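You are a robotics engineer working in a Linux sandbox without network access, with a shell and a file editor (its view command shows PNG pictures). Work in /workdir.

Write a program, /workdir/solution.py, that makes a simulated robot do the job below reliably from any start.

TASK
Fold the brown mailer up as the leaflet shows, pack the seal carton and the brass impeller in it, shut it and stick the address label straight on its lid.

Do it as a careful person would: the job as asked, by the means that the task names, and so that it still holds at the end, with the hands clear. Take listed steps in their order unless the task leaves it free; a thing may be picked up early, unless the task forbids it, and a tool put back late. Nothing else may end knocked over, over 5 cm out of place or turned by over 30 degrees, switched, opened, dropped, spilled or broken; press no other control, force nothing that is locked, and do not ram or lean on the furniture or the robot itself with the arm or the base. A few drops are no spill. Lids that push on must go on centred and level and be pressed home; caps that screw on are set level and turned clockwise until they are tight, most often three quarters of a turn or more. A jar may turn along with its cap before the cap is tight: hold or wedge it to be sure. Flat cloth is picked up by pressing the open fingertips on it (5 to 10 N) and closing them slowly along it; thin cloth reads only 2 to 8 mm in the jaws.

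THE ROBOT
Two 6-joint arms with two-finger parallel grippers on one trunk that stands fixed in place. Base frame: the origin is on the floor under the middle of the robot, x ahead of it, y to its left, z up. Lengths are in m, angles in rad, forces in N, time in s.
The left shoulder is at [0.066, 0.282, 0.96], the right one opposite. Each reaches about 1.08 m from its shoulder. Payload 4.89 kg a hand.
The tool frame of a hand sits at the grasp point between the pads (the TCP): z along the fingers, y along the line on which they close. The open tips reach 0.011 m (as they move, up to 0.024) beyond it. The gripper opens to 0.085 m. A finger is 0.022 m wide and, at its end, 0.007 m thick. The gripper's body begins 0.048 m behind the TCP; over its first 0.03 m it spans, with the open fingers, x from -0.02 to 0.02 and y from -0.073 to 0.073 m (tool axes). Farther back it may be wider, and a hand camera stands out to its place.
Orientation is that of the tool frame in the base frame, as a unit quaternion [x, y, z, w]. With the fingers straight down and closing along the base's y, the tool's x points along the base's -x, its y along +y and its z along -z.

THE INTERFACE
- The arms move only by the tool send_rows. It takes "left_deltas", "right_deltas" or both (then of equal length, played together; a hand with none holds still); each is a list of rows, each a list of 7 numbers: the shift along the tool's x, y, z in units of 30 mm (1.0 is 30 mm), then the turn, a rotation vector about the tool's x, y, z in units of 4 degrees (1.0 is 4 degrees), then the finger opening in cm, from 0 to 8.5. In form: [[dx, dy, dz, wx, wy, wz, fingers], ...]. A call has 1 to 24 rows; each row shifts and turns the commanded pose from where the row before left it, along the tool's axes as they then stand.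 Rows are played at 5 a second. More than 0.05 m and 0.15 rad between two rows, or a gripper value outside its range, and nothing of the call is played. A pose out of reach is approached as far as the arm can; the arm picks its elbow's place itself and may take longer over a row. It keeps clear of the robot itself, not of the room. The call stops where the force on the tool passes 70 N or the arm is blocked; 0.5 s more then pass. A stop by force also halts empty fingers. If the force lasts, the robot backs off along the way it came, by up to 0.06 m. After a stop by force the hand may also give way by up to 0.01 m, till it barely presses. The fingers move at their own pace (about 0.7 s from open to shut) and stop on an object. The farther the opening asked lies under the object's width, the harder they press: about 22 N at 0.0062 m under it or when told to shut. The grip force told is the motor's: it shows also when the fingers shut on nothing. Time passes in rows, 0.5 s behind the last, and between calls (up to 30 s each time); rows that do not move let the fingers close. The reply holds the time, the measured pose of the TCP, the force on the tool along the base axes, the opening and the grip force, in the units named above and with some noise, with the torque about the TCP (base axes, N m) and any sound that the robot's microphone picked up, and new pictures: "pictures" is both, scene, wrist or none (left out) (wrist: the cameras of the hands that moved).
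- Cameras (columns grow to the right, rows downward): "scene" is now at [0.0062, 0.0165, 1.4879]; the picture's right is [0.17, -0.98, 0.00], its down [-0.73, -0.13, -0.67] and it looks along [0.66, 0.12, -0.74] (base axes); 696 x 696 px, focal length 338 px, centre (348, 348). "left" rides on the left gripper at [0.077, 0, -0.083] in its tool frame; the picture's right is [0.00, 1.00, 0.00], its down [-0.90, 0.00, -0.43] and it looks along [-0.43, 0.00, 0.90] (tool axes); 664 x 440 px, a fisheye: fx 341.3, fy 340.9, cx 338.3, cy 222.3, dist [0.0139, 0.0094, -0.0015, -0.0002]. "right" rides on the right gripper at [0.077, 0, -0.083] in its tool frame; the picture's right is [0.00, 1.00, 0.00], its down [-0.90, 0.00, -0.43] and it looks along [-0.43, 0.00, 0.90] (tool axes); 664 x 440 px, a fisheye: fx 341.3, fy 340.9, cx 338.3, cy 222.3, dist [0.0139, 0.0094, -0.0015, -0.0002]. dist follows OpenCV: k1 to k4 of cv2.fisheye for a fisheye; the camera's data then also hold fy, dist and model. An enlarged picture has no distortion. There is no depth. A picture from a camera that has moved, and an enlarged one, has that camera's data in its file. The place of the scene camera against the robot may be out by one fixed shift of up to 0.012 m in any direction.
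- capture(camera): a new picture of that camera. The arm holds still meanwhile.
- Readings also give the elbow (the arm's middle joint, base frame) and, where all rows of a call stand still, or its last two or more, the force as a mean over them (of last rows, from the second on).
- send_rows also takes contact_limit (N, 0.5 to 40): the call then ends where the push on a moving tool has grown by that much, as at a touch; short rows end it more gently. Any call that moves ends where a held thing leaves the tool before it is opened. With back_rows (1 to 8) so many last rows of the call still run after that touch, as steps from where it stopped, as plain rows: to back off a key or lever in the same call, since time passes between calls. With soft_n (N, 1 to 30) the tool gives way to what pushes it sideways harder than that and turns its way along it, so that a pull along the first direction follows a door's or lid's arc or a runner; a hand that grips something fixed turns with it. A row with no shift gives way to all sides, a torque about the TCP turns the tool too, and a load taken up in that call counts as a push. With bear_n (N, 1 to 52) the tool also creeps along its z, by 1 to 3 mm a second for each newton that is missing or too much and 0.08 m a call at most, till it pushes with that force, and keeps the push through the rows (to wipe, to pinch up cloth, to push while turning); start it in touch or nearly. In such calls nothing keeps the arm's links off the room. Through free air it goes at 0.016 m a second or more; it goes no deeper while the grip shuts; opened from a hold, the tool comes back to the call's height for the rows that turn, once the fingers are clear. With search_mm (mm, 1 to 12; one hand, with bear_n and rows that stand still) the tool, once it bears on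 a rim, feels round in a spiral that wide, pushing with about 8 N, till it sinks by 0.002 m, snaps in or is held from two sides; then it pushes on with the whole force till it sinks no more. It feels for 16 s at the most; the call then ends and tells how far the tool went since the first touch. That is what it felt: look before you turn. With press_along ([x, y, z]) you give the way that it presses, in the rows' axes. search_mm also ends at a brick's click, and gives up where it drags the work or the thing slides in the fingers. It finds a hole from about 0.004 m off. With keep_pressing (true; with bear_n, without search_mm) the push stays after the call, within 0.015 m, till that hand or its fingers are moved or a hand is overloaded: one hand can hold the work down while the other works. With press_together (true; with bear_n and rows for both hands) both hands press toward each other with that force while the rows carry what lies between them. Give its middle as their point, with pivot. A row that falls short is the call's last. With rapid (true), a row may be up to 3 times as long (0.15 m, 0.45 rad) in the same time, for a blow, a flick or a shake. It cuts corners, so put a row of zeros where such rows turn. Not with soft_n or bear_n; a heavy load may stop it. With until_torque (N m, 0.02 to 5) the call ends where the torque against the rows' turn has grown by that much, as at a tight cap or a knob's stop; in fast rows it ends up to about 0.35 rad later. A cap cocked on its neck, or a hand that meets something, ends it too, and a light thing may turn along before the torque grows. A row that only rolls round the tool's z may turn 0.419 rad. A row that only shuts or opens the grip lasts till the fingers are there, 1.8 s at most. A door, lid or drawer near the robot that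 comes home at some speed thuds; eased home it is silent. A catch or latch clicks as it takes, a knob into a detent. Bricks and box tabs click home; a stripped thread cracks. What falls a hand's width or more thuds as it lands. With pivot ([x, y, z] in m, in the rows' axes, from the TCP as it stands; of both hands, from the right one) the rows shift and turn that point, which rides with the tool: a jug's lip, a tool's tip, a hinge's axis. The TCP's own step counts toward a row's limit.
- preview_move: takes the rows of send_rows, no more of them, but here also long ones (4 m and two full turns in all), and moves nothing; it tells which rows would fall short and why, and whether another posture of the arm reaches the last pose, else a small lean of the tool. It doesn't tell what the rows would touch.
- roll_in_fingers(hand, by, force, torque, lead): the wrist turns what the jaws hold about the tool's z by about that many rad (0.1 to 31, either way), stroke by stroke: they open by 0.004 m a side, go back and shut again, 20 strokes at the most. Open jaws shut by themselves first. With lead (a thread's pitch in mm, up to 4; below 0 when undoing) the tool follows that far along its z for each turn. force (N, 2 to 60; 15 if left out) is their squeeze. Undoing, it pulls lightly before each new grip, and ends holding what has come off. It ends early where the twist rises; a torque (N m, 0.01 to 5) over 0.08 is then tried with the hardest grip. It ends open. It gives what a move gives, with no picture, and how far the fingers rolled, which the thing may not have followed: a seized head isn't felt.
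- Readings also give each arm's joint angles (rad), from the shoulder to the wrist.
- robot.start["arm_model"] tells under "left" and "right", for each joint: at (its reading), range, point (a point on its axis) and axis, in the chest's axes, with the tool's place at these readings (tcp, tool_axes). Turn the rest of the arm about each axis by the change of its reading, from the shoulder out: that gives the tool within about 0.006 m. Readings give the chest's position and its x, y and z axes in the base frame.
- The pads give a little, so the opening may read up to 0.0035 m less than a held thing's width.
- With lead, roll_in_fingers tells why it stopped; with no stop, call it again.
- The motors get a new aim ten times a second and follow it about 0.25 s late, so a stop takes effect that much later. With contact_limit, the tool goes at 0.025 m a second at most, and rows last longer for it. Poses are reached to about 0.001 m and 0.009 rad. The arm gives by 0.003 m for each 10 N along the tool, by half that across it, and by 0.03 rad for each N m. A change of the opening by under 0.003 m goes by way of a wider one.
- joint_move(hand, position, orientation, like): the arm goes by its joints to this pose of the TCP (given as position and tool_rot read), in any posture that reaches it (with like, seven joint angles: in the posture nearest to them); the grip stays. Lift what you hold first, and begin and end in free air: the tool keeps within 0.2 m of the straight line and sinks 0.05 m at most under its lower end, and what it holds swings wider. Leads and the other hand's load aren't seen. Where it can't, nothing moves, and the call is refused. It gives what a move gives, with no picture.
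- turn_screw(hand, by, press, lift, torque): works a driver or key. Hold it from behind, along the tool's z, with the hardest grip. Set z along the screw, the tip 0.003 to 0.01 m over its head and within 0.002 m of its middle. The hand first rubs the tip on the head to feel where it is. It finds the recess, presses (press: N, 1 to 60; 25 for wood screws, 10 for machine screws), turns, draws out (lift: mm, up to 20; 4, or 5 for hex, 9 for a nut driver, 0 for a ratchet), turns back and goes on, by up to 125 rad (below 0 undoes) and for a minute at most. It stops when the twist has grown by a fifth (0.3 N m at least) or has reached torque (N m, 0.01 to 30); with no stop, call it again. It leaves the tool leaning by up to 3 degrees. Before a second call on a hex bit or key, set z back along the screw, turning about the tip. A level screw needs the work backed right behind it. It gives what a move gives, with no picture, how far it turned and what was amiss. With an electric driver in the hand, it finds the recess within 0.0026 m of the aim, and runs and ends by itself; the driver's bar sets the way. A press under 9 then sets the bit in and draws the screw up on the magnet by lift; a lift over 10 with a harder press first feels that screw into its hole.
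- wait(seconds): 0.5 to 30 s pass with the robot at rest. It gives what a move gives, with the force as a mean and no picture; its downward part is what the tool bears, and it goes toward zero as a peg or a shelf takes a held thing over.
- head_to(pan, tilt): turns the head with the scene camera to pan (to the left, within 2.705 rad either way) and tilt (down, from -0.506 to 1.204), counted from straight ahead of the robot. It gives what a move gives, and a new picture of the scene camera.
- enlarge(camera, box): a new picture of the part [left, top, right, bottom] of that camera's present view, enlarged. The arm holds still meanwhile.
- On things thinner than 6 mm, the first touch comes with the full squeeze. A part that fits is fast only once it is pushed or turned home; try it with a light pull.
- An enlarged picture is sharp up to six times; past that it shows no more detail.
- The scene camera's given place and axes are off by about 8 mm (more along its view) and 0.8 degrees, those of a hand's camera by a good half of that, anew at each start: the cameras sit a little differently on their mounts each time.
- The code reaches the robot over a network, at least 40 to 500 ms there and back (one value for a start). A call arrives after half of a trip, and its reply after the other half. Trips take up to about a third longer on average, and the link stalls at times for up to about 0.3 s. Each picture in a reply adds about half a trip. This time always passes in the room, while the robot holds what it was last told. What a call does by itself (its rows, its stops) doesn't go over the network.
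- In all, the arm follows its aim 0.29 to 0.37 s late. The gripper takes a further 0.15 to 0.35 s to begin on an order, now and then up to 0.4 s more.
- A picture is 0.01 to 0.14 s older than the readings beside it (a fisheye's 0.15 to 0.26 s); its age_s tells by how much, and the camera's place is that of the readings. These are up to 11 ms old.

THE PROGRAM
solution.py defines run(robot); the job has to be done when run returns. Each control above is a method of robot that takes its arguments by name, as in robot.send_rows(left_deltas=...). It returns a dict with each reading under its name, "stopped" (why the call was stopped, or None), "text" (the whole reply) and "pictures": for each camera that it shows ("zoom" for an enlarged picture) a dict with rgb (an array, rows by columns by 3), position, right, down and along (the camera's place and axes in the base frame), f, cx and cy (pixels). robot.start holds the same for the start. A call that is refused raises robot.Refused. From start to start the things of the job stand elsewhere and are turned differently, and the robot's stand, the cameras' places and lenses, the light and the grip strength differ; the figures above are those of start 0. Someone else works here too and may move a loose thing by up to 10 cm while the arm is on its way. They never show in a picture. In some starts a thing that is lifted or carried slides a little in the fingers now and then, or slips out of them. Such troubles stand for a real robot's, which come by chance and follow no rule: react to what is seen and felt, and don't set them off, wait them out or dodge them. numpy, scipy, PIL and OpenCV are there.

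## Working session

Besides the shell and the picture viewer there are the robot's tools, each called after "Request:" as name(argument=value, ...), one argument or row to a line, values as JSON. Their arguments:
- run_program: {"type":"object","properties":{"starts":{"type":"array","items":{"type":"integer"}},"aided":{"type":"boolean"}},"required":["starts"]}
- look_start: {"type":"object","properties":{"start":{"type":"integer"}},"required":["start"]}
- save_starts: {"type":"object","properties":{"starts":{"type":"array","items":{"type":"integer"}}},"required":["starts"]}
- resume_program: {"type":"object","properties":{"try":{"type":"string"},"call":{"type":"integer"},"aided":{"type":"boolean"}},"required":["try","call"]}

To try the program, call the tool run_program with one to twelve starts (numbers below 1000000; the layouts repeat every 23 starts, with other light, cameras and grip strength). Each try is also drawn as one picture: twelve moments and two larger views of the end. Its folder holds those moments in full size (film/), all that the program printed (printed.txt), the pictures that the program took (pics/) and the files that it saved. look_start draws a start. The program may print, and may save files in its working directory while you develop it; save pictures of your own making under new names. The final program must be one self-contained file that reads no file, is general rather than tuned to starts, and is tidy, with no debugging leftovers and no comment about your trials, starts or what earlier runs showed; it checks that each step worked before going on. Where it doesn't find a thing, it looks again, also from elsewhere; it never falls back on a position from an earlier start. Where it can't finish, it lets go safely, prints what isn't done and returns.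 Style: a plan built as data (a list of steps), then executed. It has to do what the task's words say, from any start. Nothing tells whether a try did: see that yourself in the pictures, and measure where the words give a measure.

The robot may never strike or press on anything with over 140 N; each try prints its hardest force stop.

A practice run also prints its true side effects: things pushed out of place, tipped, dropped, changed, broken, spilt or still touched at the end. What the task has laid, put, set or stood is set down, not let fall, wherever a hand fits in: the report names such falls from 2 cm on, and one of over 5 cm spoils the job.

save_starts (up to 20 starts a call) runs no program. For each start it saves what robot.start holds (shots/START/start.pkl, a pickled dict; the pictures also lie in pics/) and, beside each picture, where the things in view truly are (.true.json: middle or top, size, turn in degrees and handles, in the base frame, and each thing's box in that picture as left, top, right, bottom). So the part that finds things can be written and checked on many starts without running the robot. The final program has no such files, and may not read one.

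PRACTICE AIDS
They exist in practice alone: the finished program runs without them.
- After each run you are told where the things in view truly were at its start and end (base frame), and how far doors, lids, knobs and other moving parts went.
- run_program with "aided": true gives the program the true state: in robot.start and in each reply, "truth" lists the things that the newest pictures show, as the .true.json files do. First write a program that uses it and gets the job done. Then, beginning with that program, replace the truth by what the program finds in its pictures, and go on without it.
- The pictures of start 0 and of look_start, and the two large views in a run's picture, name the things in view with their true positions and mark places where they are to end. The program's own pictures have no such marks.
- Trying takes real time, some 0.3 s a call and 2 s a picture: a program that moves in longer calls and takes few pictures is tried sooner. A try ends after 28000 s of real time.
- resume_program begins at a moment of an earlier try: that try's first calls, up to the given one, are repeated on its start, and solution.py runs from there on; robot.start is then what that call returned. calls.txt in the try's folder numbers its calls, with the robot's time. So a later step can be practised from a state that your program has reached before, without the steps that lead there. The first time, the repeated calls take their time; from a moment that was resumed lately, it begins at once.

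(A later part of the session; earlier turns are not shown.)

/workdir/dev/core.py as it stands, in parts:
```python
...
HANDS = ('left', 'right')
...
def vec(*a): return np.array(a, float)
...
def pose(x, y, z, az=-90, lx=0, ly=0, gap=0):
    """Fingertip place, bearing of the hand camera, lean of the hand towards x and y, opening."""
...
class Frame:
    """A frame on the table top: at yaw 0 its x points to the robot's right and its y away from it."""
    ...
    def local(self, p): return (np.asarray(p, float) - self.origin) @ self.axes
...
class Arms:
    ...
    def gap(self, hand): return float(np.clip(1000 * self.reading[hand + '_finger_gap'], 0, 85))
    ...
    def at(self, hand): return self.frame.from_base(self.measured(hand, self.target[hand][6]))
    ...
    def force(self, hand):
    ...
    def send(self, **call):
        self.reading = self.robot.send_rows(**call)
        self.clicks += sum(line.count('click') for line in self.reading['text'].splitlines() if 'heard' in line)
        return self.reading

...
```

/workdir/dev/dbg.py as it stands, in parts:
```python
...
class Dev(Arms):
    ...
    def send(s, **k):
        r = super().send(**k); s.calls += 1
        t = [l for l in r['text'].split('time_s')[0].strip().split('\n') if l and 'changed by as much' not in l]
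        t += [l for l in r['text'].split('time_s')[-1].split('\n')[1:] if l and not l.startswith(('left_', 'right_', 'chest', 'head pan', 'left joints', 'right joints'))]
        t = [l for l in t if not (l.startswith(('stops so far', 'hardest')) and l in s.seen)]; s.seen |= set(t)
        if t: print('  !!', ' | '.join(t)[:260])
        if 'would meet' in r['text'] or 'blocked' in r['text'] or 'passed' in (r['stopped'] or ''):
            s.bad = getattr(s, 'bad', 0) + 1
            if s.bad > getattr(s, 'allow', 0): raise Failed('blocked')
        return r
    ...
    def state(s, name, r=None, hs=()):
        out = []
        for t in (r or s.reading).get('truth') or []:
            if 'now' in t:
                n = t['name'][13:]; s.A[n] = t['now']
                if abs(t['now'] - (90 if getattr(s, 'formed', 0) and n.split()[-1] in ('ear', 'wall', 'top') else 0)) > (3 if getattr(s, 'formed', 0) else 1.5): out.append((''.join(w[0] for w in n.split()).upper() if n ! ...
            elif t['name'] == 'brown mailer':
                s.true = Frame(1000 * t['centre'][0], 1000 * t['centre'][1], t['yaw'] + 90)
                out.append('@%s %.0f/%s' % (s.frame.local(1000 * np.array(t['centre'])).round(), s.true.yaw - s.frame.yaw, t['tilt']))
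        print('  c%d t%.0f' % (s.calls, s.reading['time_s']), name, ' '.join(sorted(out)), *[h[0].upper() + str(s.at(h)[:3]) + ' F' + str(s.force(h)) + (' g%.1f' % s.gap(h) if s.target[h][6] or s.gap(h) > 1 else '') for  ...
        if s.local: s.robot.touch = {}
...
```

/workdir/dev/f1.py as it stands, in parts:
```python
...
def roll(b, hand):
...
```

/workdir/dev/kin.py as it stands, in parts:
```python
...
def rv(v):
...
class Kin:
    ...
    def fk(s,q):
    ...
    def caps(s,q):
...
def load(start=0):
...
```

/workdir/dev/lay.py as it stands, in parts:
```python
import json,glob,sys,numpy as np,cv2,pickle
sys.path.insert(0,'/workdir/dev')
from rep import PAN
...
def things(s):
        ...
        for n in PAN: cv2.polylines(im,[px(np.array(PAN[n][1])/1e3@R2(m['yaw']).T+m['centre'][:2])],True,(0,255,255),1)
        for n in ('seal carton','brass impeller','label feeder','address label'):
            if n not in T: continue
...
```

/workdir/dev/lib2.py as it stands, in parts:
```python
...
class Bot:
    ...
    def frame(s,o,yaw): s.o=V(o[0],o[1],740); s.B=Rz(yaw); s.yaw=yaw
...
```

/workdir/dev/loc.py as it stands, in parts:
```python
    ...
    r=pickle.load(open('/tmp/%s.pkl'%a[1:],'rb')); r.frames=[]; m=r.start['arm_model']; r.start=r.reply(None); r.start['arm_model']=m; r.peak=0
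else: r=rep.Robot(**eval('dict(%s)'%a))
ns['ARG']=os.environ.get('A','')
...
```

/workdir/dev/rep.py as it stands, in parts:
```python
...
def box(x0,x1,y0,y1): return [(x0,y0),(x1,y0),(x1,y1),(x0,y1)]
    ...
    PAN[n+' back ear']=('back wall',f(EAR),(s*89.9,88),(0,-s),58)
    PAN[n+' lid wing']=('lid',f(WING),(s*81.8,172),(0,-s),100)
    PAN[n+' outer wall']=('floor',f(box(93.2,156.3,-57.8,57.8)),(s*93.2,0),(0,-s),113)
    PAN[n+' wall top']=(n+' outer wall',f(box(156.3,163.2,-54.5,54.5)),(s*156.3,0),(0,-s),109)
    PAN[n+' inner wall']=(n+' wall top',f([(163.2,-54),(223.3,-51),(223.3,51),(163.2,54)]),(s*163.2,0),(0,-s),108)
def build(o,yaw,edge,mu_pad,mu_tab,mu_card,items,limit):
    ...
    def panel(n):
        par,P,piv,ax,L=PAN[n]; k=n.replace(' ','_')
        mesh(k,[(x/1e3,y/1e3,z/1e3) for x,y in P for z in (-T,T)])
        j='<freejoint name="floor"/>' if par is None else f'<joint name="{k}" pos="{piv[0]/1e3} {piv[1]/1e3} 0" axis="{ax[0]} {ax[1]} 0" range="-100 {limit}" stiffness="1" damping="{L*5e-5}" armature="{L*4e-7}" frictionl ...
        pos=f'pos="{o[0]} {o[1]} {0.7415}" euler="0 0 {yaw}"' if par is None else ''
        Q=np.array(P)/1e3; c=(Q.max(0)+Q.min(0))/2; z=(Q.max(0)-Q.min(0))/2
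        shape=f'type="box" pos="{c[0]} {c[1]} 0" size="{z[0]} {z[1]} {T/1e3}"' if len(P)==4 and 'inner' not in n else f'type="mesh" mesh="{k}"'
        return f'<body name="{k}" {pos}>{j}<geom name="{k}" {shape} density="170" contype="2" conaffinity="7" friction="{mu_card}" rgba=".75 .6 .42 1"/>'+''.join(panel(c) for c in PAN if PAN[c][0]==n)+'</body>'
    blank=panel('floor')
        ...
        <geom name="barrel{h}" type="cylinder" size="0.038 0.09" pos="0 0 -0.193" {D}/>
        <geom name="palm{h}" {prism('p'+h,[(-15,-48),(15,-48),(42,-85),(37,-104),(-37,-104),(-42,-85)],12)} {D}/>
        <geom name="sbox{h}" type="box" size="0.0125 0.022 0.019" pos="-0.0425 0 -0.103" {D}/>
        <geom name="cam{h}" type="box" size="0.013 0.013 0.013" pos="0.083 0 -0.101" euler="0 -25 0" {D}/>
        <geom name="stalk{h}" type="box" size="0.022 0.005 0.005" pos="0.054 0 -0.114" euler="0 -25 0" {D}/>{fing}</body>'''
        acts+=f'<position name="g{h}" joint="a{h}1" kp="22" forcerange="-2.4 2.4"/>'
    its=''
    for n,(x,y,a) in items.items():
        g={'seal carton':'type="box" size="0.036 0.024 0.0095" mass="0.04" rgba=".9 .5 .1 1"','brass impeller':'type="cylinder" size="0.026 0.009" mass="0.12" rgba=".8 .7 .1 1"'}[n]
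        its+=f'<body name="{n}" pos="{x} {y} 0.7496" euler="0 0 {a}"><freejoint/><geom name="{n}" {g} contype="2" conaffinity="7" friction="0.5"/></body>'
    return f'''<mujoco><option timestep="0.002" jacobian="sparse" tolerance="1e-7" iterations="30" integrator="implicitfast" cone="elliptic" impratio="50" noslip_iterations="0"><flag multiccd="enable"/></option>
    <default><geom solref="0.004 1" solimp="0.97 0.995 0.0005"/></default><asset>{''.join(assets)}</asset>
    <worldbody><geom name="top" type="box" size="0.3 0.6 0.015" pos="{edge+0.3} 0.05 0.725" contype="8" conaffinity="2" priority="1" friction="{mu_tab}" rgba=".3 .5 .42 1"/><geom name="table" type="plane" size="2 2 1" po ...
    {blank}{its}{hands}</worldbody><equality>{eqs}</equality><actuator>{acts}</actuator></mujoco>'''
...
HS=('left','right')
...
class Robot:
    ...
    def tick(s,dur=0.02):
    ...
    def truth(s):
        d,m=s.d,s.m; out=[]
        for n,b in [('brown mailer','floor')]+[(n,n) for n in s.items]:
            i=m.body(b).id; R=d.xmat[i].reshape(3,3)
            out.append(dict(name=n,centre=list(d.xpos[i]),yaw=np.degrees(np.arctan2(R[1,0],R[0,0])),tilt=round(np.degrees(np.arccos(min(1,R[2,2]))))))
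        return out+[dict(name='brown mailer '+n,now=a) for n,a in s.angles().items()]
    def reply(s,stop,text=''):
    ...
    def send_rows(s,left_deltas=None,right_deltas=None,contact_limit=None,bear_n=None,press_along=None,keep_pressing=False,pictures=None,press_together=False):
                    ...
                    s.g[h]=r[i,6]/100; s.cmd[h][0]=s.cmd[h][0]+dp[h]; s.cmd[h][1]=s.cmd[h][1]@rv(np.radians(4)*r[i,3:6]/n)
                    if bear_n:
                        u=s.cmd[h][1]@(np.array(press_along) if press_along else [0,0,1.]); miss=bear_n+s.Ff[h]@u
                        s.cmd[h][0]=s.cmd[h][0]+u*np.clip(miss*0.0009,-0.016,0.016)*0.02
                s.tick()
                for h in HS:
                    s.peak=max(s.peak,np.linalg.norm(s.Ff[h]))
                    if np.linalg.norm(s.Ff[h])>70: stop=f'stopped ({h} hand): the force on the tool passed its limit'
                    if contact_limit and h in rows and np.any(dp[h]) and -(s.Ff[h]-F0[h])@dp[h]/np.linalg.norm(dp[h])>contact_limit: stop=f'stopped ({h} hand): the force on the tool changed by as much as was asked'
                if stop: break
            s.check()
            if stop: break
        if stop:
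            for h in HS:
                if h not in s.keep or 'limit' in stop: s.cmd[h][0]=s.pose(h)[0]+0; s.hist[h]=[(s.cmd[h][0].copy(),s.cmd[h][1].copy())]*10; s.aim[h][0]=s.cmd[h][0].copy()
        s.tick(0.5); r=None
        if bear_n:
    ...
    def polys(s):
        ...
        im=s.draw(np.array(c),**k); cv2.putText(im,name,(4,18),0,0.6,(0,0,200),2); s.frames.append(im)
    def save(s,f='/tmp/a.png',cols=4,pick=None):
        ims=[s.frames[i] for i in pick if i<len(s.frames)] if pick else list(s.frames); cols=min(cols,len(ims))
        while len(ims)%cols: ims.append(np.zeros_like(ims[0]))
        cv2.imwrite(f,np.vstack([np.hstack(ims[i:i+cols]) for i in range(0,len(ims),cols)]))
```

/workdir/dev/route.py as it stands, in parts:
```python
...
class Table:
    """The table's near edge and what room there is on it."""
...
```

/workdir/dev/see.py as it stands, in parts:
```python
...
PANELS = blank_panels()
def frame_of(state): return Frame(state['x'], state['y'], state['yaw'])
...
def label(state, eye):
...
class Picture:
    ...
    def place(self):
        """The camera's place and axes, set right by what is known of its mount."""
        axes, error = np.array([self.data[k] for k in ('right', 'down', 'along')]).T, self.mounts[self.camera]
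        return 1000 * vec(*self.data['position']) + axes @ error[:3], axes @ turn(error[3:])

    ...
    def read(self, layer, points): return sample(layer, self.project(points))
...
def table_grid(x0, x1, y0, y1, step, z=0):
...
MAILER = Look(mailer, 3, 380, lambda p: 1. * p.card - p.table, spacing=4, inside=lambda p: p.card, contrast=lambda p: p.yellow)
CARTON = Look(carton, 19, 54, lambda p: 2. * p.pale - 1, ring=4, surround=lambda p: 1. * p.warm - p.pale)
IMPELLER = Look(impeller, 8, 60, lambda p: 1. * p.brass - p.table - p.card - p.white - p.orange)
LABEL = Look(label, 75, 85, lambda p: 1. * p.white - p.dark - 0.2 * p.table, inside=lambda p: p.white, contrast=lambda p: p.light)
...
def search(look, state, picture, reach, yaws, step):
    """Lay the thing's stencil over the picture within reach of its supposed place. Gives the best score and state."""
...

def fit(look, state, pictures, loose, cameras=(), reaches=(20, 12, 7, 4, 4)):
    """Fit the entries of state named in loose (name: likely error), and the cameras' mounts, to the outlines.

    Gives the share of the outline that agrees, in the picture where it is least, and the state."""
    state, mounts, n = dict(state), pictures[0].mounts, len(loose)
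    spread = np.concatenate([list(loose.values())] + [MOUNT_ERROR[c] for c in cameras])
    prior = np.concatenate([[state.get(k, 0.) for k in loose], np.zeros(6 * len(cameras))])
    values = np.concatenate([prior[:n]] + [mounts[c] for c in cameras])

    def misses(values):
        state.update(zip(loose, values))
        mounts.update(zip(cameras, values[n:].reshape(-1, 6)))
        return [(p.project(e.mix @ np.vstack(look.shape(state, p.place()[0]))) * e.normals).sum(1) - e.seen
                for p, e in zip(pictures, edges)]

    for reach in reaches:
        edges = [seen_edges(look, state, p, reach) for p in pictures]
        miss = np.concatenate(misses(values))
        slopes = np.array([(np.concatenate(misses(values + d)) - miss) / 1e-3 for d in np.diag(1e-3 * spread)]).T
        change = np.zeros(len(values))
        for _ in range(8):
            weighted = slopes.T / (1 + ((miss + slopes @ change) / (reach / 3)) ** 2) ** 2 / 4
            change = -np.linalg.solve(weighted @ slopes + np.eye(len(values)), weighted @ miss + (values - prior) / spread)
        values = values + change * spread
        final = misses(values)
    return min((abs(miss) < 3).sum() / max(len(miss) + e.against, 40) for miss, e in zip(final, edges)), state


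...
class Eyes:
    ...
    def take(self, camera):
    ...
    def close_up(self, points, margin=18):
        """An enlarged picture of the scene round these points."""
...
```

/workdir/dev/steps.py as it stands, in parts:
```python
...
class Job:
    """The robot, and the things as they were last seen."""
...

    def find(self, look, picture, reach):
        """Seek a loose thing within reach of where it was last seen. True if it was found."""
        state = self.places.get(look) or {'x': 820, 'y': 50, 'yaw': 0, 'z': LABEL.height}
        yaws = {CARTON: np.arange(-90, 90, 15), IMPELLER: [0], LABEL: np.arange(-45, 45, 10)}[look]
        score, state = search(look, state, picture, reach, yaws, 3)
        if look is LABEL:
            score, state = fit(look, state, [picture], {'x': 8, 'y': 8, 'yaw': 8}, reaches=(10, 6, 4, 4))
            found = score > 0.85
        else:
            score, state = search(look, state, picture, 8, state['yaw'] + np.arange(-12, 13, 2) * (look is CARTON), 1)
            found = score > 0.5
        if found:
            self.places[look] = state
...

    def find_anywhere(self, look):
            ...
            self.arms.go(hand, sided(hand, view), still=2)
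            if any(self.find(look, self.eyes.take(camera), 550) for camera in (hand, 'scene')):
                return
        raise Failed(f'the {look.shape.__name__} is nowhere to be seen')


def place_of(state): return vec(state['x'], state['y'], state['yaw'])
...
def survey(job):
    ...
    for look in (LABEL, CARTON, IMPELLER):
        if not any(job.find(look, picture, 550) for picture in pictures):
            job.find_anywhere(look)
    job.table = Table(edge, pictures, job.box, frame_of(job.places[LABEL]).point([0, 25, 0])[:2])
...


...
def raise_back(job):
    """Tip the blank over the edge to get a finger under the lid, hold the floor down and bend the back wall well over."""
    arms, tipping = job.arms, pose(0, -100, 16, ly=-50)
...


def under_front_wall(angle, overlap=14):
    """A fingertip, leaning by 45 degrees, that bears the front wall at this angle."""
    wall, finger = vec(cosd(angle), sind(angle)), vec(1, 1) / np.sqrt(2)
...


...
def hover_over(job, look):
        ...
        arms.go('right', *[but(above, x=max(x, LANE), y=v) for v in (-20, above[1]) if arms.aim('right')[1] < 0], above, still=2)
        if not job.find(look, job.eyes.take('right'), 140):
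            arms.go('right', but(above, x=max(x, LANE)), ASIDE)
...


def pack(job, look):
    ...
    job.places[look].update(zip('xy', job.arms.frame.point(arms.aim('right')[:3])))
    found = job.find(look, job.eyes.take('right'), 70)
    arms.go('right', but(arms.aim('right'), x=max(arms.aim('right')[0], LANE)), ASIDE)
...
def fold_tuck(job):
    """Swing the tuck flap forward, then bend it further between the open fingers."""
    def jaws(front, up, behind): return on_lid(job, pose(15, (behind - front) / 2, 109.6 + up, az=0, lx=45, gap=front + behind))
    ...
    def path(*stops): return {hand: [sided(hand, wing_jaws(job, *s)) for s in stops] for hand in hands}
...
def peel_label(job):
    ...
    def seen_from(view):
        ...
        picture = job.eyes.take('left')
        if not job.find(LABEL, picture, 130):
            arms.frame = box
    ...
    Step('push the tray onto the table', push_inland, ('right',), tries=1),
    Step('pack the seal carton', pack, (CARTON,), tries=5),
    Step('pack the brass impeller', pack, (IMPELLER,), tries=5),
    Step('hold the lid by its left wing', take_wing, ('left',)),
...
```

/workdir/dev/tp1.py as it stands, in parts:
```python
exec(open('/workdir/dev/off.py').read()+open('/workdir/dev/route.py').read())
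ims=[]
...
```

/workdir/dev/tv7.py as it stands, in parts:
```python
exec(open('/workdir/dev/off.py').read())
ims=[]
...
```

```bash
cd /workdir; python3 - <<'E'
s=open('dev/rep.py').read()
s=s.replace("""'brass impeller':'type="cylinder" size="0.026 0.009" mass="0.12" rgba=".8 .7 .1 1"'}[n]
        its+=f'<body name="{n}" pos="{x} {y} 0.7496\"""","""'brass impeller':'type="cylinder" size="0.026 0.009" mass="0.12" rgba=".55 .45 .12 1"','label feeder':'type="box" size="0.06 0.059 0.037" mass="0.6" rgba=".12 .12 .16 1"'}[n]
        its+=f'<body name="{n}" pos="{x} {y} {0.7771 if n[0]=="l" else 0.7496}\"""")
s=s.replace('rgba=".9 .5 .1 1"','rgba=".9 .42 .12 1"').replace('rgba=".3 .5 .42 1"','rgba=".45 .55 .48 1"').replace('rgba=".75 .6 .42 1"','rgba=".75 .6 .43 1"')
open('dev/rep.py','w').write(s)
E
cat > dev/rep2.py <<'E'
"replica with cameras"
from rep import *
import rep
from lay import things
RAYS={}
def rays(c,H,W):
    k=(c['f'],c['cx'],c['cy'],H,W)
    if k not in RAYS:
        v,u=np.mgrid[:H,:W]+0.5; x,y=(u-c['cx'])/c['f'],(v-c['cy'])/c.get('fy',c['f'])
        if 'dist' in c:
            r=np.hypot(x,y)+1e-9; a=r.copy()
            for _ in range(8): a=r/np.polyval([*c['dist'][::-1],1],a*a)
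            D=np.dstack([x/r*np.sin(a),y/r*np.sin(a),np.cos(a)])
        else: D=np.dstack([x,y,1+0*x]); D/=np.linalg.norm(D,axis=2)[...,None]
        if 'dist' not in c and c['f']>400: return D.astype(np.float32)
        RAYS[k]=D.astype(np.float32)
    return RAYS[k]
def proj(c,Q):
    x,y,z=Q.T
    if 'dist' in c:
        r=np.hypot(x,y)+1e-9; a=np.minimum(np.arctan2(r,z),1.6); k=a*np.polyval([*c['dist'][::-1],1],a*a)/r
    else: k=1/np.maximum(z,0.02)
    return np.c_[c['cx']+c['f']*k*x,c['cy']+c.get('fy',c['f'])*k*y]-0.5
class Cam(Robot):
    def __init__(s,start=0,seed=0,**k):
        T=things(start); m=T['brown mailer']
        items={n:(*T[n]['centre'][:2],T[n]['yaw']) for n in ('seal carton','brass impeller','label feeder')}
        s.edge=0.65 if start in (6,10,12,13,14,18) else 0.6
        super().__init__(o=m['centre'][:2],yaw=m['yaw'],edge=s.edge,items=items,start=start,seed=seed,**k)
        s.cams={n:{a:b for a,b in c.items() if a!='rgb'} for n,c in load(start)[1]['pictures'].items()}
        s.err={n:(s.rng.normal(0,1,3)*[.004,.004,.008]*(1 if n=='scene' else .5),rv(np.radians(s.rng.normal(0,.45 if n=='scene' else .25,3)))) for n in s.cams}
        l=T['address label']; s.label=('world',np.array([(-1,-1,0),(1,-1,0),(1,1,0),(-1,1,0)])*0.0475@rv([0,0,np.radians(l['yaw'])]).T+l['centre'])
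        s.pics=[]; s.start['pictures']={'scene':s.picture('scene')}
    def body(s,n): i=s.m.body(n).id; return s.d.xpos[i],s.d.xmat[i].reshape(3,3)
    def label_at(s):
        p,R=s.body(s.label[0]); return s.label[1]@R.T+p
    def send_rows(s,**k):
        r=super().send_rows(**k); L=s.label_at(); p,R=s.body('left'); tip=p+R[:,2]*0.015; new=None
        if s.label[0]=='world' and s.g['left']==0 and np.linalg.norm(L-tip,axis=1).min()<0.03: new='left'; print('  label gripped at',((L[np.linalg.norm(L-tip,axis=1).argmin()]-p)@R*1000).round(1))
        if s.label[0]=='left' and s.g['left']>0.002:
            p,R=s.body('lid'); s.label=('lid',np.array([(-1,-1,0),(1,-1,0),(1,1,0),(-1,1,0)])*0.0475+[0.0195,0.1759,-0.0018])
        if new: s.label=(new,(L-p)@R)
        return r
    def picture(s,n,box=None):
        c=dict(s.cams[n]); H,W=(696,696) if n=='scene' else (440,664)
        if n!='scene':
            p,R=s.pose(n); c['position']=p+R@[0.077,0,-0.083]; c['right']=R[:,1]; c['down']=R@[-0.9033,0,-0.4291]; c['along']=R@[-0.4291,0,0.9033]
        if box:
            z=min(696/(box[2]-box[0]),6); c.update(f=c['f']*z,cx=(c['cx']-box[0])*z,cy=(c['cy']-box[1])*z); H=W=int(round((box[2]-box[0])*z))
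        A=np.array([c[k] for k in ('right','down','along')]).T; e=c['position']+A@s.err[n][0]; A=A@s.err[n][1]; D=rays(c,H,W)
        im=np.full((H,W,3),(120,116,116),np.float32); Z=np.full((H,W),9.,np.float32); up=np.array([0,0,1.])
        F=[f for f in s.polys()]; p,R=s.body('seal carton')
        F.append((np.array([(-1,-1,0),(1,-1,0),(1,1,0),(-1,1,0)])*[.032,.0205,0]@R.T+p+R[:,2]*0.0098,R[:,2],np.array([.95,.92,.88,1])))
        L=s.label_at(); nn=np.cross(L[1]-L[0],L[2]-L[0]); nn/=np.linalg.norm(nn); F+=[(L,k*nn,np.array([.95,.92,.88,1])) for k in (1,-1)]
        for P,nr,col in F:
            if (e-P[0])@nr<=0: continue
            Q=(P-e)@A; N=nr@A
            if Q[:,2].max()<0.02: continue
            cen=Q.mean(0); u=Q[0]-cen; Q=Q[np.argsort(np.arctan2((Q-cen)@np.cross(N,u),(Q-cen)@u))]
            big=np.ptp(Q,axis=0).max()>0.5; rim=np.linspace(Q,np.roll(Q,-1,0),40 if big else 5,endpoint=False,axis=1).reshape(-1,3)
            uv=np.clip(proj(c,rim),-4000,4000); x0,y0=np.maximum(uv.min(0)-2,0).astype(int); x1,y1=np.minimum(uv.max(0)+3,(W,H)).astype(int)
            if big: x0,y0,x1,y1=0,0,W,H
            if x0>=x1 or y0>=y1: continue
            d=D[y0:y1,x0:x1]; t=(Q[0]@N)/(d@N.astype(np.float32)-1e-9); ok=(t>0.012)&(t<Z[y0:y1,x0:x1])
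            for a,b in zip(Q,np.roll(Q,-1,0)): ok&=d@np.cross(b,a).astype(np.float32)>=0
            Z[y0:y1,x0:x1][ok]=t[ok]; im[y0:y1,x0:x1][ok]=255*col[:3]*(0.72+0.28*nr@[-0.4,0.2,0.9])
        for h in HS:
            k=s.K[h]; P=k.fk(k.q)[2]
            for a,b,r in k.caps(k.q)[:4]+[(P[1],P[2],0.055)]:
                for q in np.linspace(a,b,2+int(np.linalg.norm(a-b)/0.025)):
                    q=(q-e)@A; l=np.linalg.norm(q)
                    if q[2]<0.05: continue
                    (u,v),w=proj(c,q[None])[0],int(2.2*c['f']*r/l)+2; x0,y0,x1,y1=[int(x) for x in (max(u-w,0),max(v-w,0),min(u+w,W),min(v+w,H))]
                    if x0>=x1 or y0>=y1: continue
                    t=D[y0:y1,x0:x1]@q.astype(np.float32); disc=r*r-l*l+t*t; t=t-np.sqrt(np.maximum(disc,0)); ok=(disc>0)&(t<Z[y0:y1,x0:x1])
                    Z[y0:y1,x0:x1][ok]=t[ok]; im[y0:y1,x0:x1][ok]=(190,190,195)
        c['rgb']=np.clip(cv2.GaussianBlur(im,(0,0),0.8)+s.rng.normal(0,1.5,im.shape),0,255).astype(np.uint8); s.pics.append(c['rgb']); return c
    def capture(s,camera): s.tick(0.3); return {'pictures':{camera:s.picture(camera)},'truth':s.truth(),'text':'','stopped':None}
    def enlarge(s,camera,box): s.tick(0.3); return {'pictures':{'zoom':s.picture(camera,box)},'truth':s.truth(),'text':'','stopped':None}
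    def head_to(s,pan,tilt): return s.reply(None)
E
cat > dev/hook.py <<'E'


# ---------------------------------------------------------------- development log
import time, traceback, pickle, base64, sys
np.set_printoptions(precision=1, suppress=True, linewidth=220)
STOP_AFTER, RESUME, LOG, TRUE, JOB = 99, None, [], {}, []


def note(*a):
    LOG.append(' '.join(str(x) for x in a))
    if 'LOCAL' in globals(): print(LOG[-1], flush=True)
    else: open('log.txt', 'w').write('\n'.join(LOG) + '\n')


def short(n): return ''.join(w[0] for w in n.split()).upper() if ' ' in n else n[0].upper() + n[1]
TRUE_NAMES = {'front': 'front wall', 'back': 'back wall', 'tuck': 'tuck flap', 'wing': 'lid wing', 'outer': 'outer wall', 'top': 'wall top', 'inner': 'inner wall'}
def true_angle(c): return TRUE.get('brown mailer ' + ' '.join(c.split()[:-1] + [TRUE_NAMES.get(c.split()[-1], c.split()[-1])]), {}).get('now')


def box_error(state):
    t = TRUE.get('brown mailer')
    if not t: return str(place_of(state))
    e = frame_of(state).local(1000 * vec(*t['centre']))
    return 'true-est(%.1f %.1f z%.1f yaw %.1f tilt %s)' % (*e, (t['yaw'] + 90 - state['yaw'] + 180) % 360 - 180, t['tilt'])


class Spy:
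    def __init__(s, robot): s.r, s.start, s.Refused, s.n, s.seen, s.t = robot, robot.start, robot.Refused, 0, set(), 0
    def __getattr__(s, name):
        def call(**k):
            r = getattr(s.r, name)(**k); s.n += 1; s.t = r.get('time_s', s.t)
            TRUE.update({t['name']: t for t in r.get('truth') or []})
            if name == 'send_rows':
                t = [l for l in r['text'].split('time_s')[0].strip().split('\n') if l and 'changed by as much' not in l]
                t += [l for l in r['text'].split('time_s')[-1].split('\n')[1:] if l and not l.startswith(('left_', 'right_', 'chest', 'head pan', 'left joints', 'right joints', 'stops so far'))]
                if r['stopped'] and not t and 'as much' not in r['stopped']: t = [r['stopped']]
                t = [l for l in t if not (l.startswith('hardest') and l in s.seen)]; s.seen |= set(t)
                if t: note('    c%d !!' % s.n, ' | '.join(t)[:230])
                if VERBOSE and JOB:
                    a = JOB[0].arms; a.reading = r
                    note('      c%d' % s.n, *[h[0].upper() + str(a.at(h)[:3]) + ' F' + str(a.force(h)) + ' g%.1f' % a.gap(h) for h in HANDS if h + '_deltas' in k], 'touch' if r['stopped'] else '')
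            return r
        return call


VERBOSE = 'LOCAL' not in globals()
plain_fit, plain_find, plain_run = fit, Job.find, run


def fit(look, state, pictures, loose, *a, **k):
    q, s = plain_fit(look, state, pictures, loose, *a, **k)
    if look is MAILER:
        note('    fit c%d q%.2f' % (JOB[0].robot.n, q), box_error(s), *['%s %.0f/%s' % (short(c), s[c], '%.0f' % true_angle(c) if true_angle(c) is not None else '?') for c in loose if c in PANELS])
    else: note('    label fit q%.2f' % q, place_of(s))
    return q, s


def find(self, look, pictures, reach):
    ok = plain_find(self, look, pictures, reach); t = TRUE.get({CARTON: 'seal carton', IMPELLER: 'brass impeller', LABEL: 'address label'}[look])
    note('    find c%d' % self.robot.n, look.shape.__name__, ok, place_of(self.places[look]) if ok else '', 'true', t and vec(1000 * t['centre'][0], 1000 * t['centre'][1], t['yaw']))
    return ok
Job.find = find
plain_init = Job.__init__
def init(self, robot): plain_init(self, robot); JOB[:] = [self]; RESUME and restore(self)
Job.__init__ = init
LOOKS = {'c': CARTON, 'i': IMPELLER, 'l': LABEL}


def state_of(job):
    r = lambda v: [round(float(x), 3) for x in v]
    return dict(box={k: round(float(v), 2) for k, v in job.box.items()}, places={k: {a: round(float(b), 2) for a, b in job.places[v].items()} for k, v in LOOKS.items() if v in job.places},
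                mounts={k: r(v) for k, v in job.eyes.mounts.items()}, colours={k: r(v) for k, v in job.eyes.colours.items()}, target={k: r(v) for k, v in job.arms.target.items()},
                edge=r([*job.table.edge.origin[:2], job.table.edge.yaw]), frame=r([*job.arms.frame.origin[:2], job.arms.frame.yaw]))


def restore(job):
    S = RESUME[1]; job.box = S['box']; job.places = {LOOKS[k]: v for k, v in S['places'].items()}
    job.eyes.mounts.update({k: vec(*v) for k, v in S['mounts'].items()}); job.eyes.colours.update({k: vec(*v) for k, v in S['colours'].items()})
    job.arms.target = {k: vec(*v) for k, v in S['target'].items()}; job.arms.frame = Frame(*S['frame'])
    job.table = Table.__new__(Table); job.table.edge = Frame(*S['edge']); job.eyes.take('scene')


STATES = []
def logged(i, step):
    def action(job, *a):
        if RESUME and i < RESUME[0]: return True
        if i > STOP_AFTER: raise SystemExit
        if job.table:
            STATES.append(repr((i, job.robot.n, job.attempt, state_of(job))))
            if 'LOCAL' in globals(): LOCAL(i, job)
            else: open('states.txt', 'w').write('\n'.join(STATES) + '\n')
        ok = 'raised'
        try:
            ok = step.action(job, *a); return ok
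        finally:
            A = {c: true_angle(c) for c in PANELS if c != 'floor' and true_angle(c) is not None}
            note('%d %s: %s c%d t%.0f' % (i, step.action.__name__, ok, job.robot.n, job.robot.t), *['%s=%.0f' % (short(c), v) for c, v in A.items() if abs(v) > 2 and not (i > 11 and abs(v - 90) < 3)])
            if not ok or ok == 'raised': BRIEF.append('%d:%s' % (i, step.action.__name__))
    return step._replace(action=action)
BRIEF = []
PLAN = [logged(i, s) for i, s in enumerate(PLAN)]


def run(robot):
    spy = Spy(robot); TRUE.update({t['name']: t for t in robot.start.get('truth') or []})
    try: plain_run(spy)
    except SystemExit: pass
    except Exception: note(traceback.format_exc()); print(traceback.format_exc()[-600:])
    print('repeats', *BRIEF)
E
cat > dev/loc2.py <<'E'
"python3 dev/loc2.py START [from_step] [to_step] [extra kwargs]"
import sys,pickle,os,cv2,numpy as np; sys.path.insert(0,'/workdir/dev')
import rep2
s=int(sys.argv[1]); a=int(sys.argv[2]) if len(sys.argv)>2 else 0; b=int(sys.argv[3]) if len(sys.argv)>3 else 99
src=''.join(open('/workdir/dev/'+f).read() for f in ['core.py','see.py','route.py','steps.py','hook.py']); open('/tmp/whole.py','w').write(src)
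def LOCAL(i,job):
    if job.attempt==0 and i>a:
        p,r.pics=r.pics,[]; pickle.dump((r,ns['state_of'](job),job.table.__dict__ if 0 else None),open('/tmp/st_%d_%d.pkl'%(s,i),'wb')); r.pics=p
ns={'LOCAL':LOCAL}; exec(compile(src,'/tmp/whole.py','exec'),ns); ns['STOP_AFTER']=b; ns['VERBOSE']=bool(os.environ.get('V'))
if a:
    r,S,_=pickle.load(open('/tmp/st_%d_%d.pkl'%(s,a),'rb')); ns['RESUME']=(a,S); r.start={**r.reply(None),'pictures':{}}; r.peak=0
else: r=rep2.Cam(start=s,**eval('dict(%s)'%(sys.argv[4] if len(sys.argv)>4 else '')))
ns['run'](r)
print('peak %.0f N, %.0f s'%(r.peak,r.d.time),'feeder moved %.0f'%(1000*np.linalg.norm(r.body('label feeder')[0][:2]-r.items['label feeder'][:2])))
os.makedirs('/tmp/p%d'%s,exist_ok=True)
for f in os.listdir('/tmp/p%d'%s): os.remove('/tmp/p%d/'%s+f)
for i,p in enumerate(r.pics): cv2.imwrite('/tmp/p%d/%03d.png'%(s,i),p[:,:,::-1])
E
cat > dev/mt.py <<'E'
"montage of picture files"
import sys,cv2,numpy as np,os
W=int(os.environ.get('W',400)); C=int(os.environ.get('C',4)); ims=[]
for f in sys.argv[1:]:
    im=cv2.imread(f); k=W/max(im.shape); im=cv2.resize(im,None,fx=k,fy=k,interpolation=cv2.INTER_AREA); ims.append(im); cv2.putText(im,os.path.basename(f)[:-4],(3,16),0,0.55,(0,255,255),2)
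H=max(i.shape[0] for i in ims); C=min(C,len(ims)); out=np.zeros((H*-(-len(ims)//C),W*C,3),np.uint8)
for i,im in enumerate(ims): out[i//C*H:i//C*H+im.shape[0],i%C*W:i%C*W+im.shape[1]]=im
cv2.imwrite('/tmp/a.png',out)
E
python3 - <<'E'
s=open('/workdir/dev/steps.py').read()
s=s.replace('''    def find(self, look, picture, reach):
        """Seek a loose thing within reach of where it was last seen. True if it was found."""
        state = self.places.get(look) or {'x': 820, 'y': 50, 'yaw': 0, 'z': LABEL.height}
        yaws = {CARTON: np.arange(-90, 90, 15), IMPELLER: [0], LABEL: np.arange(-45, 45, 10)}[look]
        score, state = search(look, state, picture, reach, yaws, 3)
''','''    def find(self, look, pictures, reach):
        """Seek a loose thing within reach of where it was last seen. True if it was found."""
        state = self.places.get(look) or {'x': 820, 'y': 50, 'yaw': 0, 'z': LABEL.height}
        yaws = {CARTON: np.arange(-90, 90, 15), IMPELLER: [0], LABEL: np.arange(-45, 45, 10)}[look]
        score, state, picture = max(((*search(look, state, p, reach, yaws, 3), p) for p in pictures), key=lambda hit: hit[0])
''')
s=s.replace("            found = score > 0.5\n","            found = score > (0.6 if look is CARTON else 0.45)\n")
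s=s.replace('''            if any(self.find(look, self.eyes.take(camera), 550) for camera in (hand, 'scene')):
''','''            half = table_grid(600, 1050, *((50, 600) if hand == 'left' else (-450, 100)), 50).reshape(-1, 3)
            if self.find(look, [self.eyes.take(hand), self.eyes.close_up(half)], 550):
''')
s=s.replace('''        if not any(job.find(look, picture, 550) for picture in pictures):
''','''        if not job.find(look, pictures[3:4] + views[look is not LABEL:6:2], 550):
''')
s=s.replace("job.find(look, job.eyes.take('right'), 140)","job.find(look, [job.eyes.take('right')], 140)").replace("job.find(look, job.eyes.take('right'), 70)","job.find(look, [job.eyes.take('right')], 70)").replace("job.find(LABEL, picture, 130)","job.find(LABEL, [picture], 130)")
open('/workdir/dev/steps.py','w').write(s)
E
time python3 dev/loc2.py 0 0 3
```

```text
    fit c13 q0.99 true-est(-0.0 -0.0 z1.5 yaw -0.0 tilt 0)
    label fit q1.00 [857.3 378.1  14.1]
    find c13 label True [857.3 378.1  14.1] true None
    find c13 carton True [ 833. -190.  -49.] true [ 834. -190.  -50.]
    find c13 impeller True [ 731. -194.    0.] true [ 728. -191.   21.]
0 survey: True c13 t12
    fit c15 q1.00 true-est(0.0 0.1 z1.5 yaw 0.0 tilt 0)
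    fit c20 q1.00 true-est(-0.7 -0.3 z1.5 yaw -0.1 tilt 0)
1 slide_blank: True c20 t25
    fit c22 q1.00 true-est(-0.7 -0.5 z1.5 yaw -0.1 tilt 0)
    fit c36 q1.00 true-est(-0.8 0.1 z1.4 yaw -0.0 tilt 0) Ba 78/84 Li 6/1
2 raise_back: True c36 t69 Ba=84
  ARMS CLOSE 0.025
  ARMS CLOSE 0.022
  ARMS CLOSE 0.029
    fit c42 q1.00 true-est(-0.9 -0.0 z1.4 yaw -0.0 tilt 0) Ba 76/82 Li 6/0 Fr 72/74
3 raise_front: True c42 t86 Fr=74 Ba=82
repeats
peak 40 N, 86 s feeder moved 0
real	0m38.514s
user	0m38.453s
sys	0m0.317s
```

```bash
cd /workdir; (timeout 570 python3 dev/loc2.py 0 3 > /tmp/o0.txt 2>&1 &) ; timeout 570 python3 dev/loc2.py 13 > /tmp/o13.txt 2>&1; cat /tmp/o0.txt | uniq; echo; cat /tmp/o13.txt | uniq
```

```text
  ARMS CLOSE 0.025
  ARMS CLOSE 0.022
  ARMS CLOSE 0.029
    fit c8 q1.00 true-est(-0.9 -0.1 z1.4 yaw -0.0 tilt 0) Ba 76/82 Li 6/0 Fr 72/74
3 raise_front: True c8 t86 Fr=74 Ba=82
    fit c14 q1.00 true-est(-0.7 -1.4 z2.5 yaw 0.0 tilt 1) Ba 77/82 Fr 80/89 Li 4/0
4 hold_front: True c14 t97 Fr=89 Ba=82
    fit c22 q1.00 true-est(-0.7 -1.5 z2.5 yaw 0.0 tilt 1) Ba 71/75 Fr 80/89 Li 3/0 LFE 90/92 LBE 80/84
5 fold_ears: True c22 t118 Fr=89 Ba=75 LFE=92 LBE=84
    fit c28 q1.00 true-est(-0.9 -2.8 z3.6 yaw 0.0 tilt 2) Ba 70/74 Fr 87/88 Li 2/-0
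6 hold_front: True c28 t131 Fr=88 Ba=74 LFE=91 LBE=83
    fit c36 q1.00 true-est(-0.6 -2.7 z3.6 yaw 0.1 tilt 2) Ba 70/75 Fr 87/88 Li 3/-0 RFE 90/89 RBE 79/83
7 fold_ears: True c36 t152 Fr=88 Ba=75 LFE=91 LBE=83 RFE=89 RBE=83
    fit c40 q0.99 true-est(-0.7 -2.6 z3.6 yaw 0.1 tilt 2) Ba 80/84 Fr 88/88 Li 2/1
8 right_back_wall: True c40 t163 Fr=88 Ba=84 LFE=90 LBE=82 RFE=89 RBE=83

    fit c13 q1.00 true-est(0.0 -0.0 z1.5 yaw 0.1 tilt 0)
    label fit q1.00 [898.7 437.1  21.9]
    find c13 label True [898.7 437.1  21.9] true None
    find c13 carton True [ 842. -196.  -32.] true [ 842. -196.  149.]
    find c13 impeller True [954. -93.   0.] true [948. -96. 114.]
0 survey: True c13 t12
    fit c15 q1.00 true-est(-0.1 -0.1 z1.5 yaw -0.0 tilt 0)
    fit c21 q1.00 true-est(-0.4 0.3 z1.5 yaw 0.1 tilt 0)
1 slide_blank: False c21 t29
    fit c23 q0.99 true-est(-0.6 0.3 z1.5 yaw 0.1 tilt 0)
    c26 !! stopped (right hand): the force on the tool passed its limit
    c27 !! stopped (right hand): the force on the tool passed its limit
    fit c28 q0.14 true-est(-12.6 -26.4 z1.5 yaw -58.5 tilt 0)
    fit c30 q0.17 true-est(-7.6 66.0 z1.5 yaw -99.5 tilt 0)
    fit c32 q0.17 true-est(-8.5 66.6 z1.5 yaw -99.7 tilt 0)
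1 slide_blank: raised c32 t41
Could not slide the blank to the edge of the table: the mailer does not look as it should. Not done: slide the blank to the edge of the table; raise the back wall; raise the front wall; hold the front wall with the right hand; fold the left ears; hold the front wall with the left hand; fold the right ears; set the back wall upright; roll and lock the right side wall; change hands on the front wall; roll and lock the left side wall; push the tray onto the table; pack the seal carton; pack the brass impeller; hold the lid by its left wing; fold the tuck flap; take the right wing; swing the wings in; crease the wings; shut the lid; peel the label off the feeder; lay the label on the lid; press the label on; take the hands away.
    c33 !! stopped (right hand): the force on the tool passed its limit
repeats 1:slide_blank 1:slide_blank
peak 503 N, 63 s feeder moved 0
```

```bash
cd /workdir; pkill -f loc2.py; (V=1 timeout 3000 python3 dev/loc2.py 0 9 > /tmp/o0.txt 2>&1 &) ; V=1 timeout 570 python3 dev/loc2.py 13 0 1 2>&1 | cut -c1-200; cat /tmp/o0.txt
```

```text
      c1 L[-230.5   -0.5  213.7] F[ 0.1 -0.1  0.1] g0.0 R[230.5  -0.5 213.7] F[-0.1 -0.2 -0. ] g0.0 
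      c5 L[-190.5  -39.5  229.5] F[ 0.3 -0.1 -0. ] g0.0 R[190.5 -39.5 229.5] F[0.  0.2 0.2] g0.0 
      c9 L[-150.5   -0.5  170.5] F[-0.1  0.   0.1] g0.0 R[150.5  -0.5 170.5] F[0.1 0.1 0.1] g0.0 
    fit c13 q1.00 true-est(0.0 -0.0 z1.5 yaw 0.1 tilt 0)
    label fit q1.00 [898.7 437.1  21.9]
    find c13 label True [898.7 437.1  21.9] true None
    find c13 carton True [ 842. -196.  -32.] true [ 842. -196.  149.]
    find c13 impeller True [954. -93.   0.] true [948. -96. 114.]
0 survey: True c13 t12
      c14 L[-215.7  -25.6   37. ] F[-0.1 -0.  -1.1] g0.0 R[183.  -32.4  37. ] F[-0.1 -0.1 -1.4] g0.0 
    fit c15 q1.00 true-est(-0.1 -0.1 z1.5 yaw -0.0 tilt 0)
      c16 L[158.7 -70.8  -0.1] F[ 0.1 -0.   1.2] g0.0 R[-98.8 235.   -0.1] F[-0.2  0.2  1. ] g0.0 
      c17 L[158.7 -70.8  -0.1] F[-0.1  0.1  0.9] g0.0 R[-98.8 235.   -0.1] F[-0.1  0.1  1.1] g0.0 
      c18 L[210.2 149.9  -0.5] F[ 1.4  0.4 -0.2] g0.0 R[-174.9  146.1   -0.1] F[-1.2  0.6  1.5] g0.0 
      c19 L[209.2 159.8  -0.5] F[ 0.3 -0.2  0.1] g0.0 R[-175.5  140.9   -0.1] F[-0.3  0.9  1.1] g0.0 
      c20 L[212.5 162.1  37.7] F[-0.1 -0.   1.1] g0.0 R[-179.6  137.7   37.4] F[-0.2  0.   1. ] g0.0 
    fit c21 q1.00 true-est(-0.4 0.3 z1.5 yaw 0.1 tilt 0)
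1 slide_blank: False c21 t29
      c22 L[-153.7  -75.    38.8] F[-0.1 -0.1 -1.2] g0.0 R[153.9  76.   38.8] F[-0.2 -0.  -1.3] g0.0 
    fit c23 q0.99 true-est(-0.6 0.3 z1.5 yaw 0.1 tilt 0)
      c24 L[-154.7  -74.8   -0.1] F[-0.  -0.1  1. ] g0.0 R[154.7  74.8  -0.4] F[-0.1  0.1 -0.1] g0.0 
      c25 L[-154.7  -74.8   -0.1] F[ 0.1 -0.   1.1] g0.0 R[154.7  74.8  -0.5] F[ 0.2  0.1 -0.1] g0.0 
    c26 !! stopped (right hand): the force on the tool passed its limit
      c26 L[ -90.9 -148.5   -0.1] F[-1.1 -1.5  1.1] g0.0 R[108.1 117.3  -0.4] F[10.8 -0.2  0.3] g0.0 touch
    c27 !! stopped (right hand): the force on the tool passed its limit
      c27 L[ -85.  -153.9    0.1] F[ -6.5 -10.9   0.2] g0.0 R[109.  119.8  -0.4] F[13.9 11.3 -2. ] g0.0 touch
    fit c28 q0.14 true-est(-12.6 -26.4 z1.5 yaw -58.5 tilt 0)
    fit c30 q0.17 true-est(-7.6 66.0 z1.5 yaw -99.5 tilt 0)
    fit c32 q0.17 true-est(-8.5 66.6 z1.5 yaw -99.7 tilt 0)
1 slide_blank: raised c32 t41
Could not slide the blank to the edge of the table: the mailer does not look as it should. Not done: slide the blank to the edge of the table; raise the back wall; raise the front wall; hold the front
    c33 !! stopped (right hand): the force on the tool passed its limit
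      c33 L[ -85.2 -154.6    0.3] F[-0.5 -0.6  1.1] g14.0 touch
      c34 L[ -85.1 -154.6   69.5] F[-0.1  0.   0.4] g14.0 
      c35 L[ -85.1 -154.6  199.5] F[-0.1 -0.1  0.2] g14.0 
      c36 R[159.9 126.    1.5] F[-0.1 -0.  -0.1] g14.0 
      c37 R[160. 126.  71.] F[-0.1  0.1  0.2] g14.0 
      c38 R[160.  126.  199.8] F[0.  0.1 0.1] g14.0 
repeats 1:slide_blank 1:slide_blank
peak 503 N, 63 s feeder moved 0
      c3 R[195.2 -40.1 -48.8] F[-0.   0.8  0. ] g0.0 
      c4 R[113.3 -35.5  87.4] F[ 0.8  0.1 -0.2] g0.0 
      c5 R[135.2 -21.3  91.5] F[ 0.7 -0.2  0.3] g69.9 
      c6 R[84.8  0.  71.2] F[ 2.6 -0.1  2. ] g70.0 
      c7 R[77.5  7.9 40. ] F[-1.9 -1.5  2.2] g36.7 
    c8 !! heard: click
      c8 R[89.2 22.8 23. ] F[-5.2 -2.6  5.7] g9.7 
      c9 R[89.6 21.8 12.7] F[-2.2 -3.4 31.1] g9.7 
      c10 R[89.6 20.3 11.2] F[-2.6 -2.9 54.4] g9.6 
      c11 R[89.8 20.3 11.1] F[-2.3 -4.  48.7] g10.6 
      c12 R[90.3 24.9 16.8] F[0.1 0.2 0.3] g30.0 
      c13 R[289.3 -69.1 150.2] F[ 0.8 -0.1  0.1] g0.0 
    fit c14 q0.95 true-est(-3.2 -3.8 z3.7 yaw -0.0 tilt 1) Ba 82/83 Fr 88/89 Li -1/0 RO 89/89
9 roll_side: True c14 t189 Fr=89 Ba=83 LFE=90 LBE=82 RFE=90 RBE=90 RO=89 RT=89 RI=89
      c15 R[ 44.8 -66.5  19.3] F[-0.3 -0.1 -1. ] g60.0 
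      c16 R[ 45.7 -56.5  25. ] F[-0.1  0.1 -0.1] g14.0 
      c17 R[ 44.3 -57.7  21. ] F[-1.  -5.8 -2.4] g2.8 
      c18 L[-48.  -60.3  22. ] F[ 0.1 -0.  -0. ] g24.0 
      c19 L[-288.5  -70.   149.9] F[-0.4  0.3  0.1] g0.0 
    fit c20 q0.78 true-est(-5.2 -6.4 z6.5 yaw 0.9 tilt 3) Ba 82/83 Fr 98/88 Li -3/-0
10 hold_front: True c20 t201 Fr=88 Ba=83 LFE=89 LBE=81 RFE=90 RBE=89 RO=89 RT=89 RI=89
      c21 L[-197.7  -38.8  -48.4] F[-0.1  0.7 -0.1] g0.0 
    c22 !! stopped (left hand): the force on the tool passed its limit
      c22 L[-197.5  -37.6  -47.3] F[-1.9 -3.2 -4.7] g0.0 touch
    c23 !! stopped (left hand): the force on the tool passed its limit
      c23 L[-190.   -41.4  -43.8] F[-0.9 -4.  -2.1] g0.0 touch
    c24 !! stopped (left hand): the force on the tool passed its limit
      c24 L[-179.   -48.5  -36. ] F[-0.3 -2.5 -1.9] g69.8 touch
    c25 !! stopped (left hand): the force on the tool passed its limit
      c25 L[-164.6  -50.3  -28.3] F[ -4.7 -10.1  -3.2] g62.5 touch
    c26 !! stopped (left hand): the force on the tool passed its limit
      c26 L[-158.1  -47.7  -34.3] F[ -1.3 -10.1  -6. ] g23.7 touch
    c27 !! stopped (left hand): the force on the tool passed its limit
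      c27 L[-155.4  -46.9  -33.9] F[  2.  -11.2  -5.6] g0.0 touch
    c28 !! stopped (left hand): the force on the tool passed its limit
      c28 L[-149.1  -46.9  -30.6] F[ 0.4 -8.2 -4.8] g5.7 touch
      c29 L[-149.2  -45.   -45.7] F[ 0.  -0.5  0. ] g6.5 
      c30 L[-149.2  -45.   -61.7] F[ 0.1 -0.   0. ] g6.5 
      c31 L[-149.3  -45.   -77.7] F[ 0.2 -0.1  0. ] g6.5 
      c32 L[-149.3  -45.   -93.6] F[-0.2 -0.3  0.6] g6.5 
      c33 L[-149.2  -45.3 -108.7] F[ 1.1 -0.8  3.3] g6.5 
      c34 L[-149.5  -48.  -120.7] F[ 0.5 -5.6 40.2] g10.0 
  ARM LOW left 0.791
    c35 !! stopped (left hand): the force on the tool passed its limit
      c35 L[-126.9  -22.6  -84.2] F[-4.3 -8.8 -6.3] g24.8 touch
    c36 !! stopped (left hand): the force on the tool passed its limit
      c36 L[-126.1  -23.5  -82.8] F[-5.  -9.  -5.9] g0.0 touch
    c37 !! stopped (left hand): the force on the tool passed its limit
      c37 L[-122.8  -23.5  -82.8] F[-4.8 -9.  -6.2] g7.4 touch
      c38 L[-122.1  -22.1  -97.6] F[ 0.2 -0.1  0.8] g6.5 
      c39 L[-121.7  -24.4 -104.7] F[ 2.4 -1.4 34.3] g6.5 
      c40 L[-121.8  -25.5 -106.4] F[ 2.9 -1.2 51.1] g10.0 
  ARM LOW left 0.765
    c41 !! stopped (left hand): the force on the tool passed its limit
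      c41 L[-114.7  -14.5  -93.8] F[ -7.9 -12.9  -8.5] g25.0 touch
    c42 !! stopped (left hand): the force on the tool passed its limit
      c42 L[-115.   -15.8  -92.6] F[ -8.5 -12.9  -7.5] g0.0 touch
    c43 !! stopped (left hand): the force on the tool passed its limit
      c43 L[-112.9  -16.1  -92.8] F[ -6.9 -12.2  -6.9] g7.2 touch
  ARM LOW left 0.776
      c44 L[-112.2  -14.8 -107.8] F[-0.6 -3.3 -0.5] g6.5 
  ARM LOW left 0.760
      c45 L[-112.8  -16.7 -118. ] F[-2.1 -6.4 20.1] g6.5 
  ARM LOW left 0.744
      c46 L[-112.7  -17.6 -135.3] F[  0.6 -12.8   6.4] g6.5 
  ARM LOW left 0.729
      c47 L[-112.8  -16.8 -153.6] F[ 0.4 -7.6 -1.6] g6.5 
  ARM LOW left 0.713
      c48 L[-113.1  -15.8 -170.1] F[0.  0.  0.1] g6.5 
```

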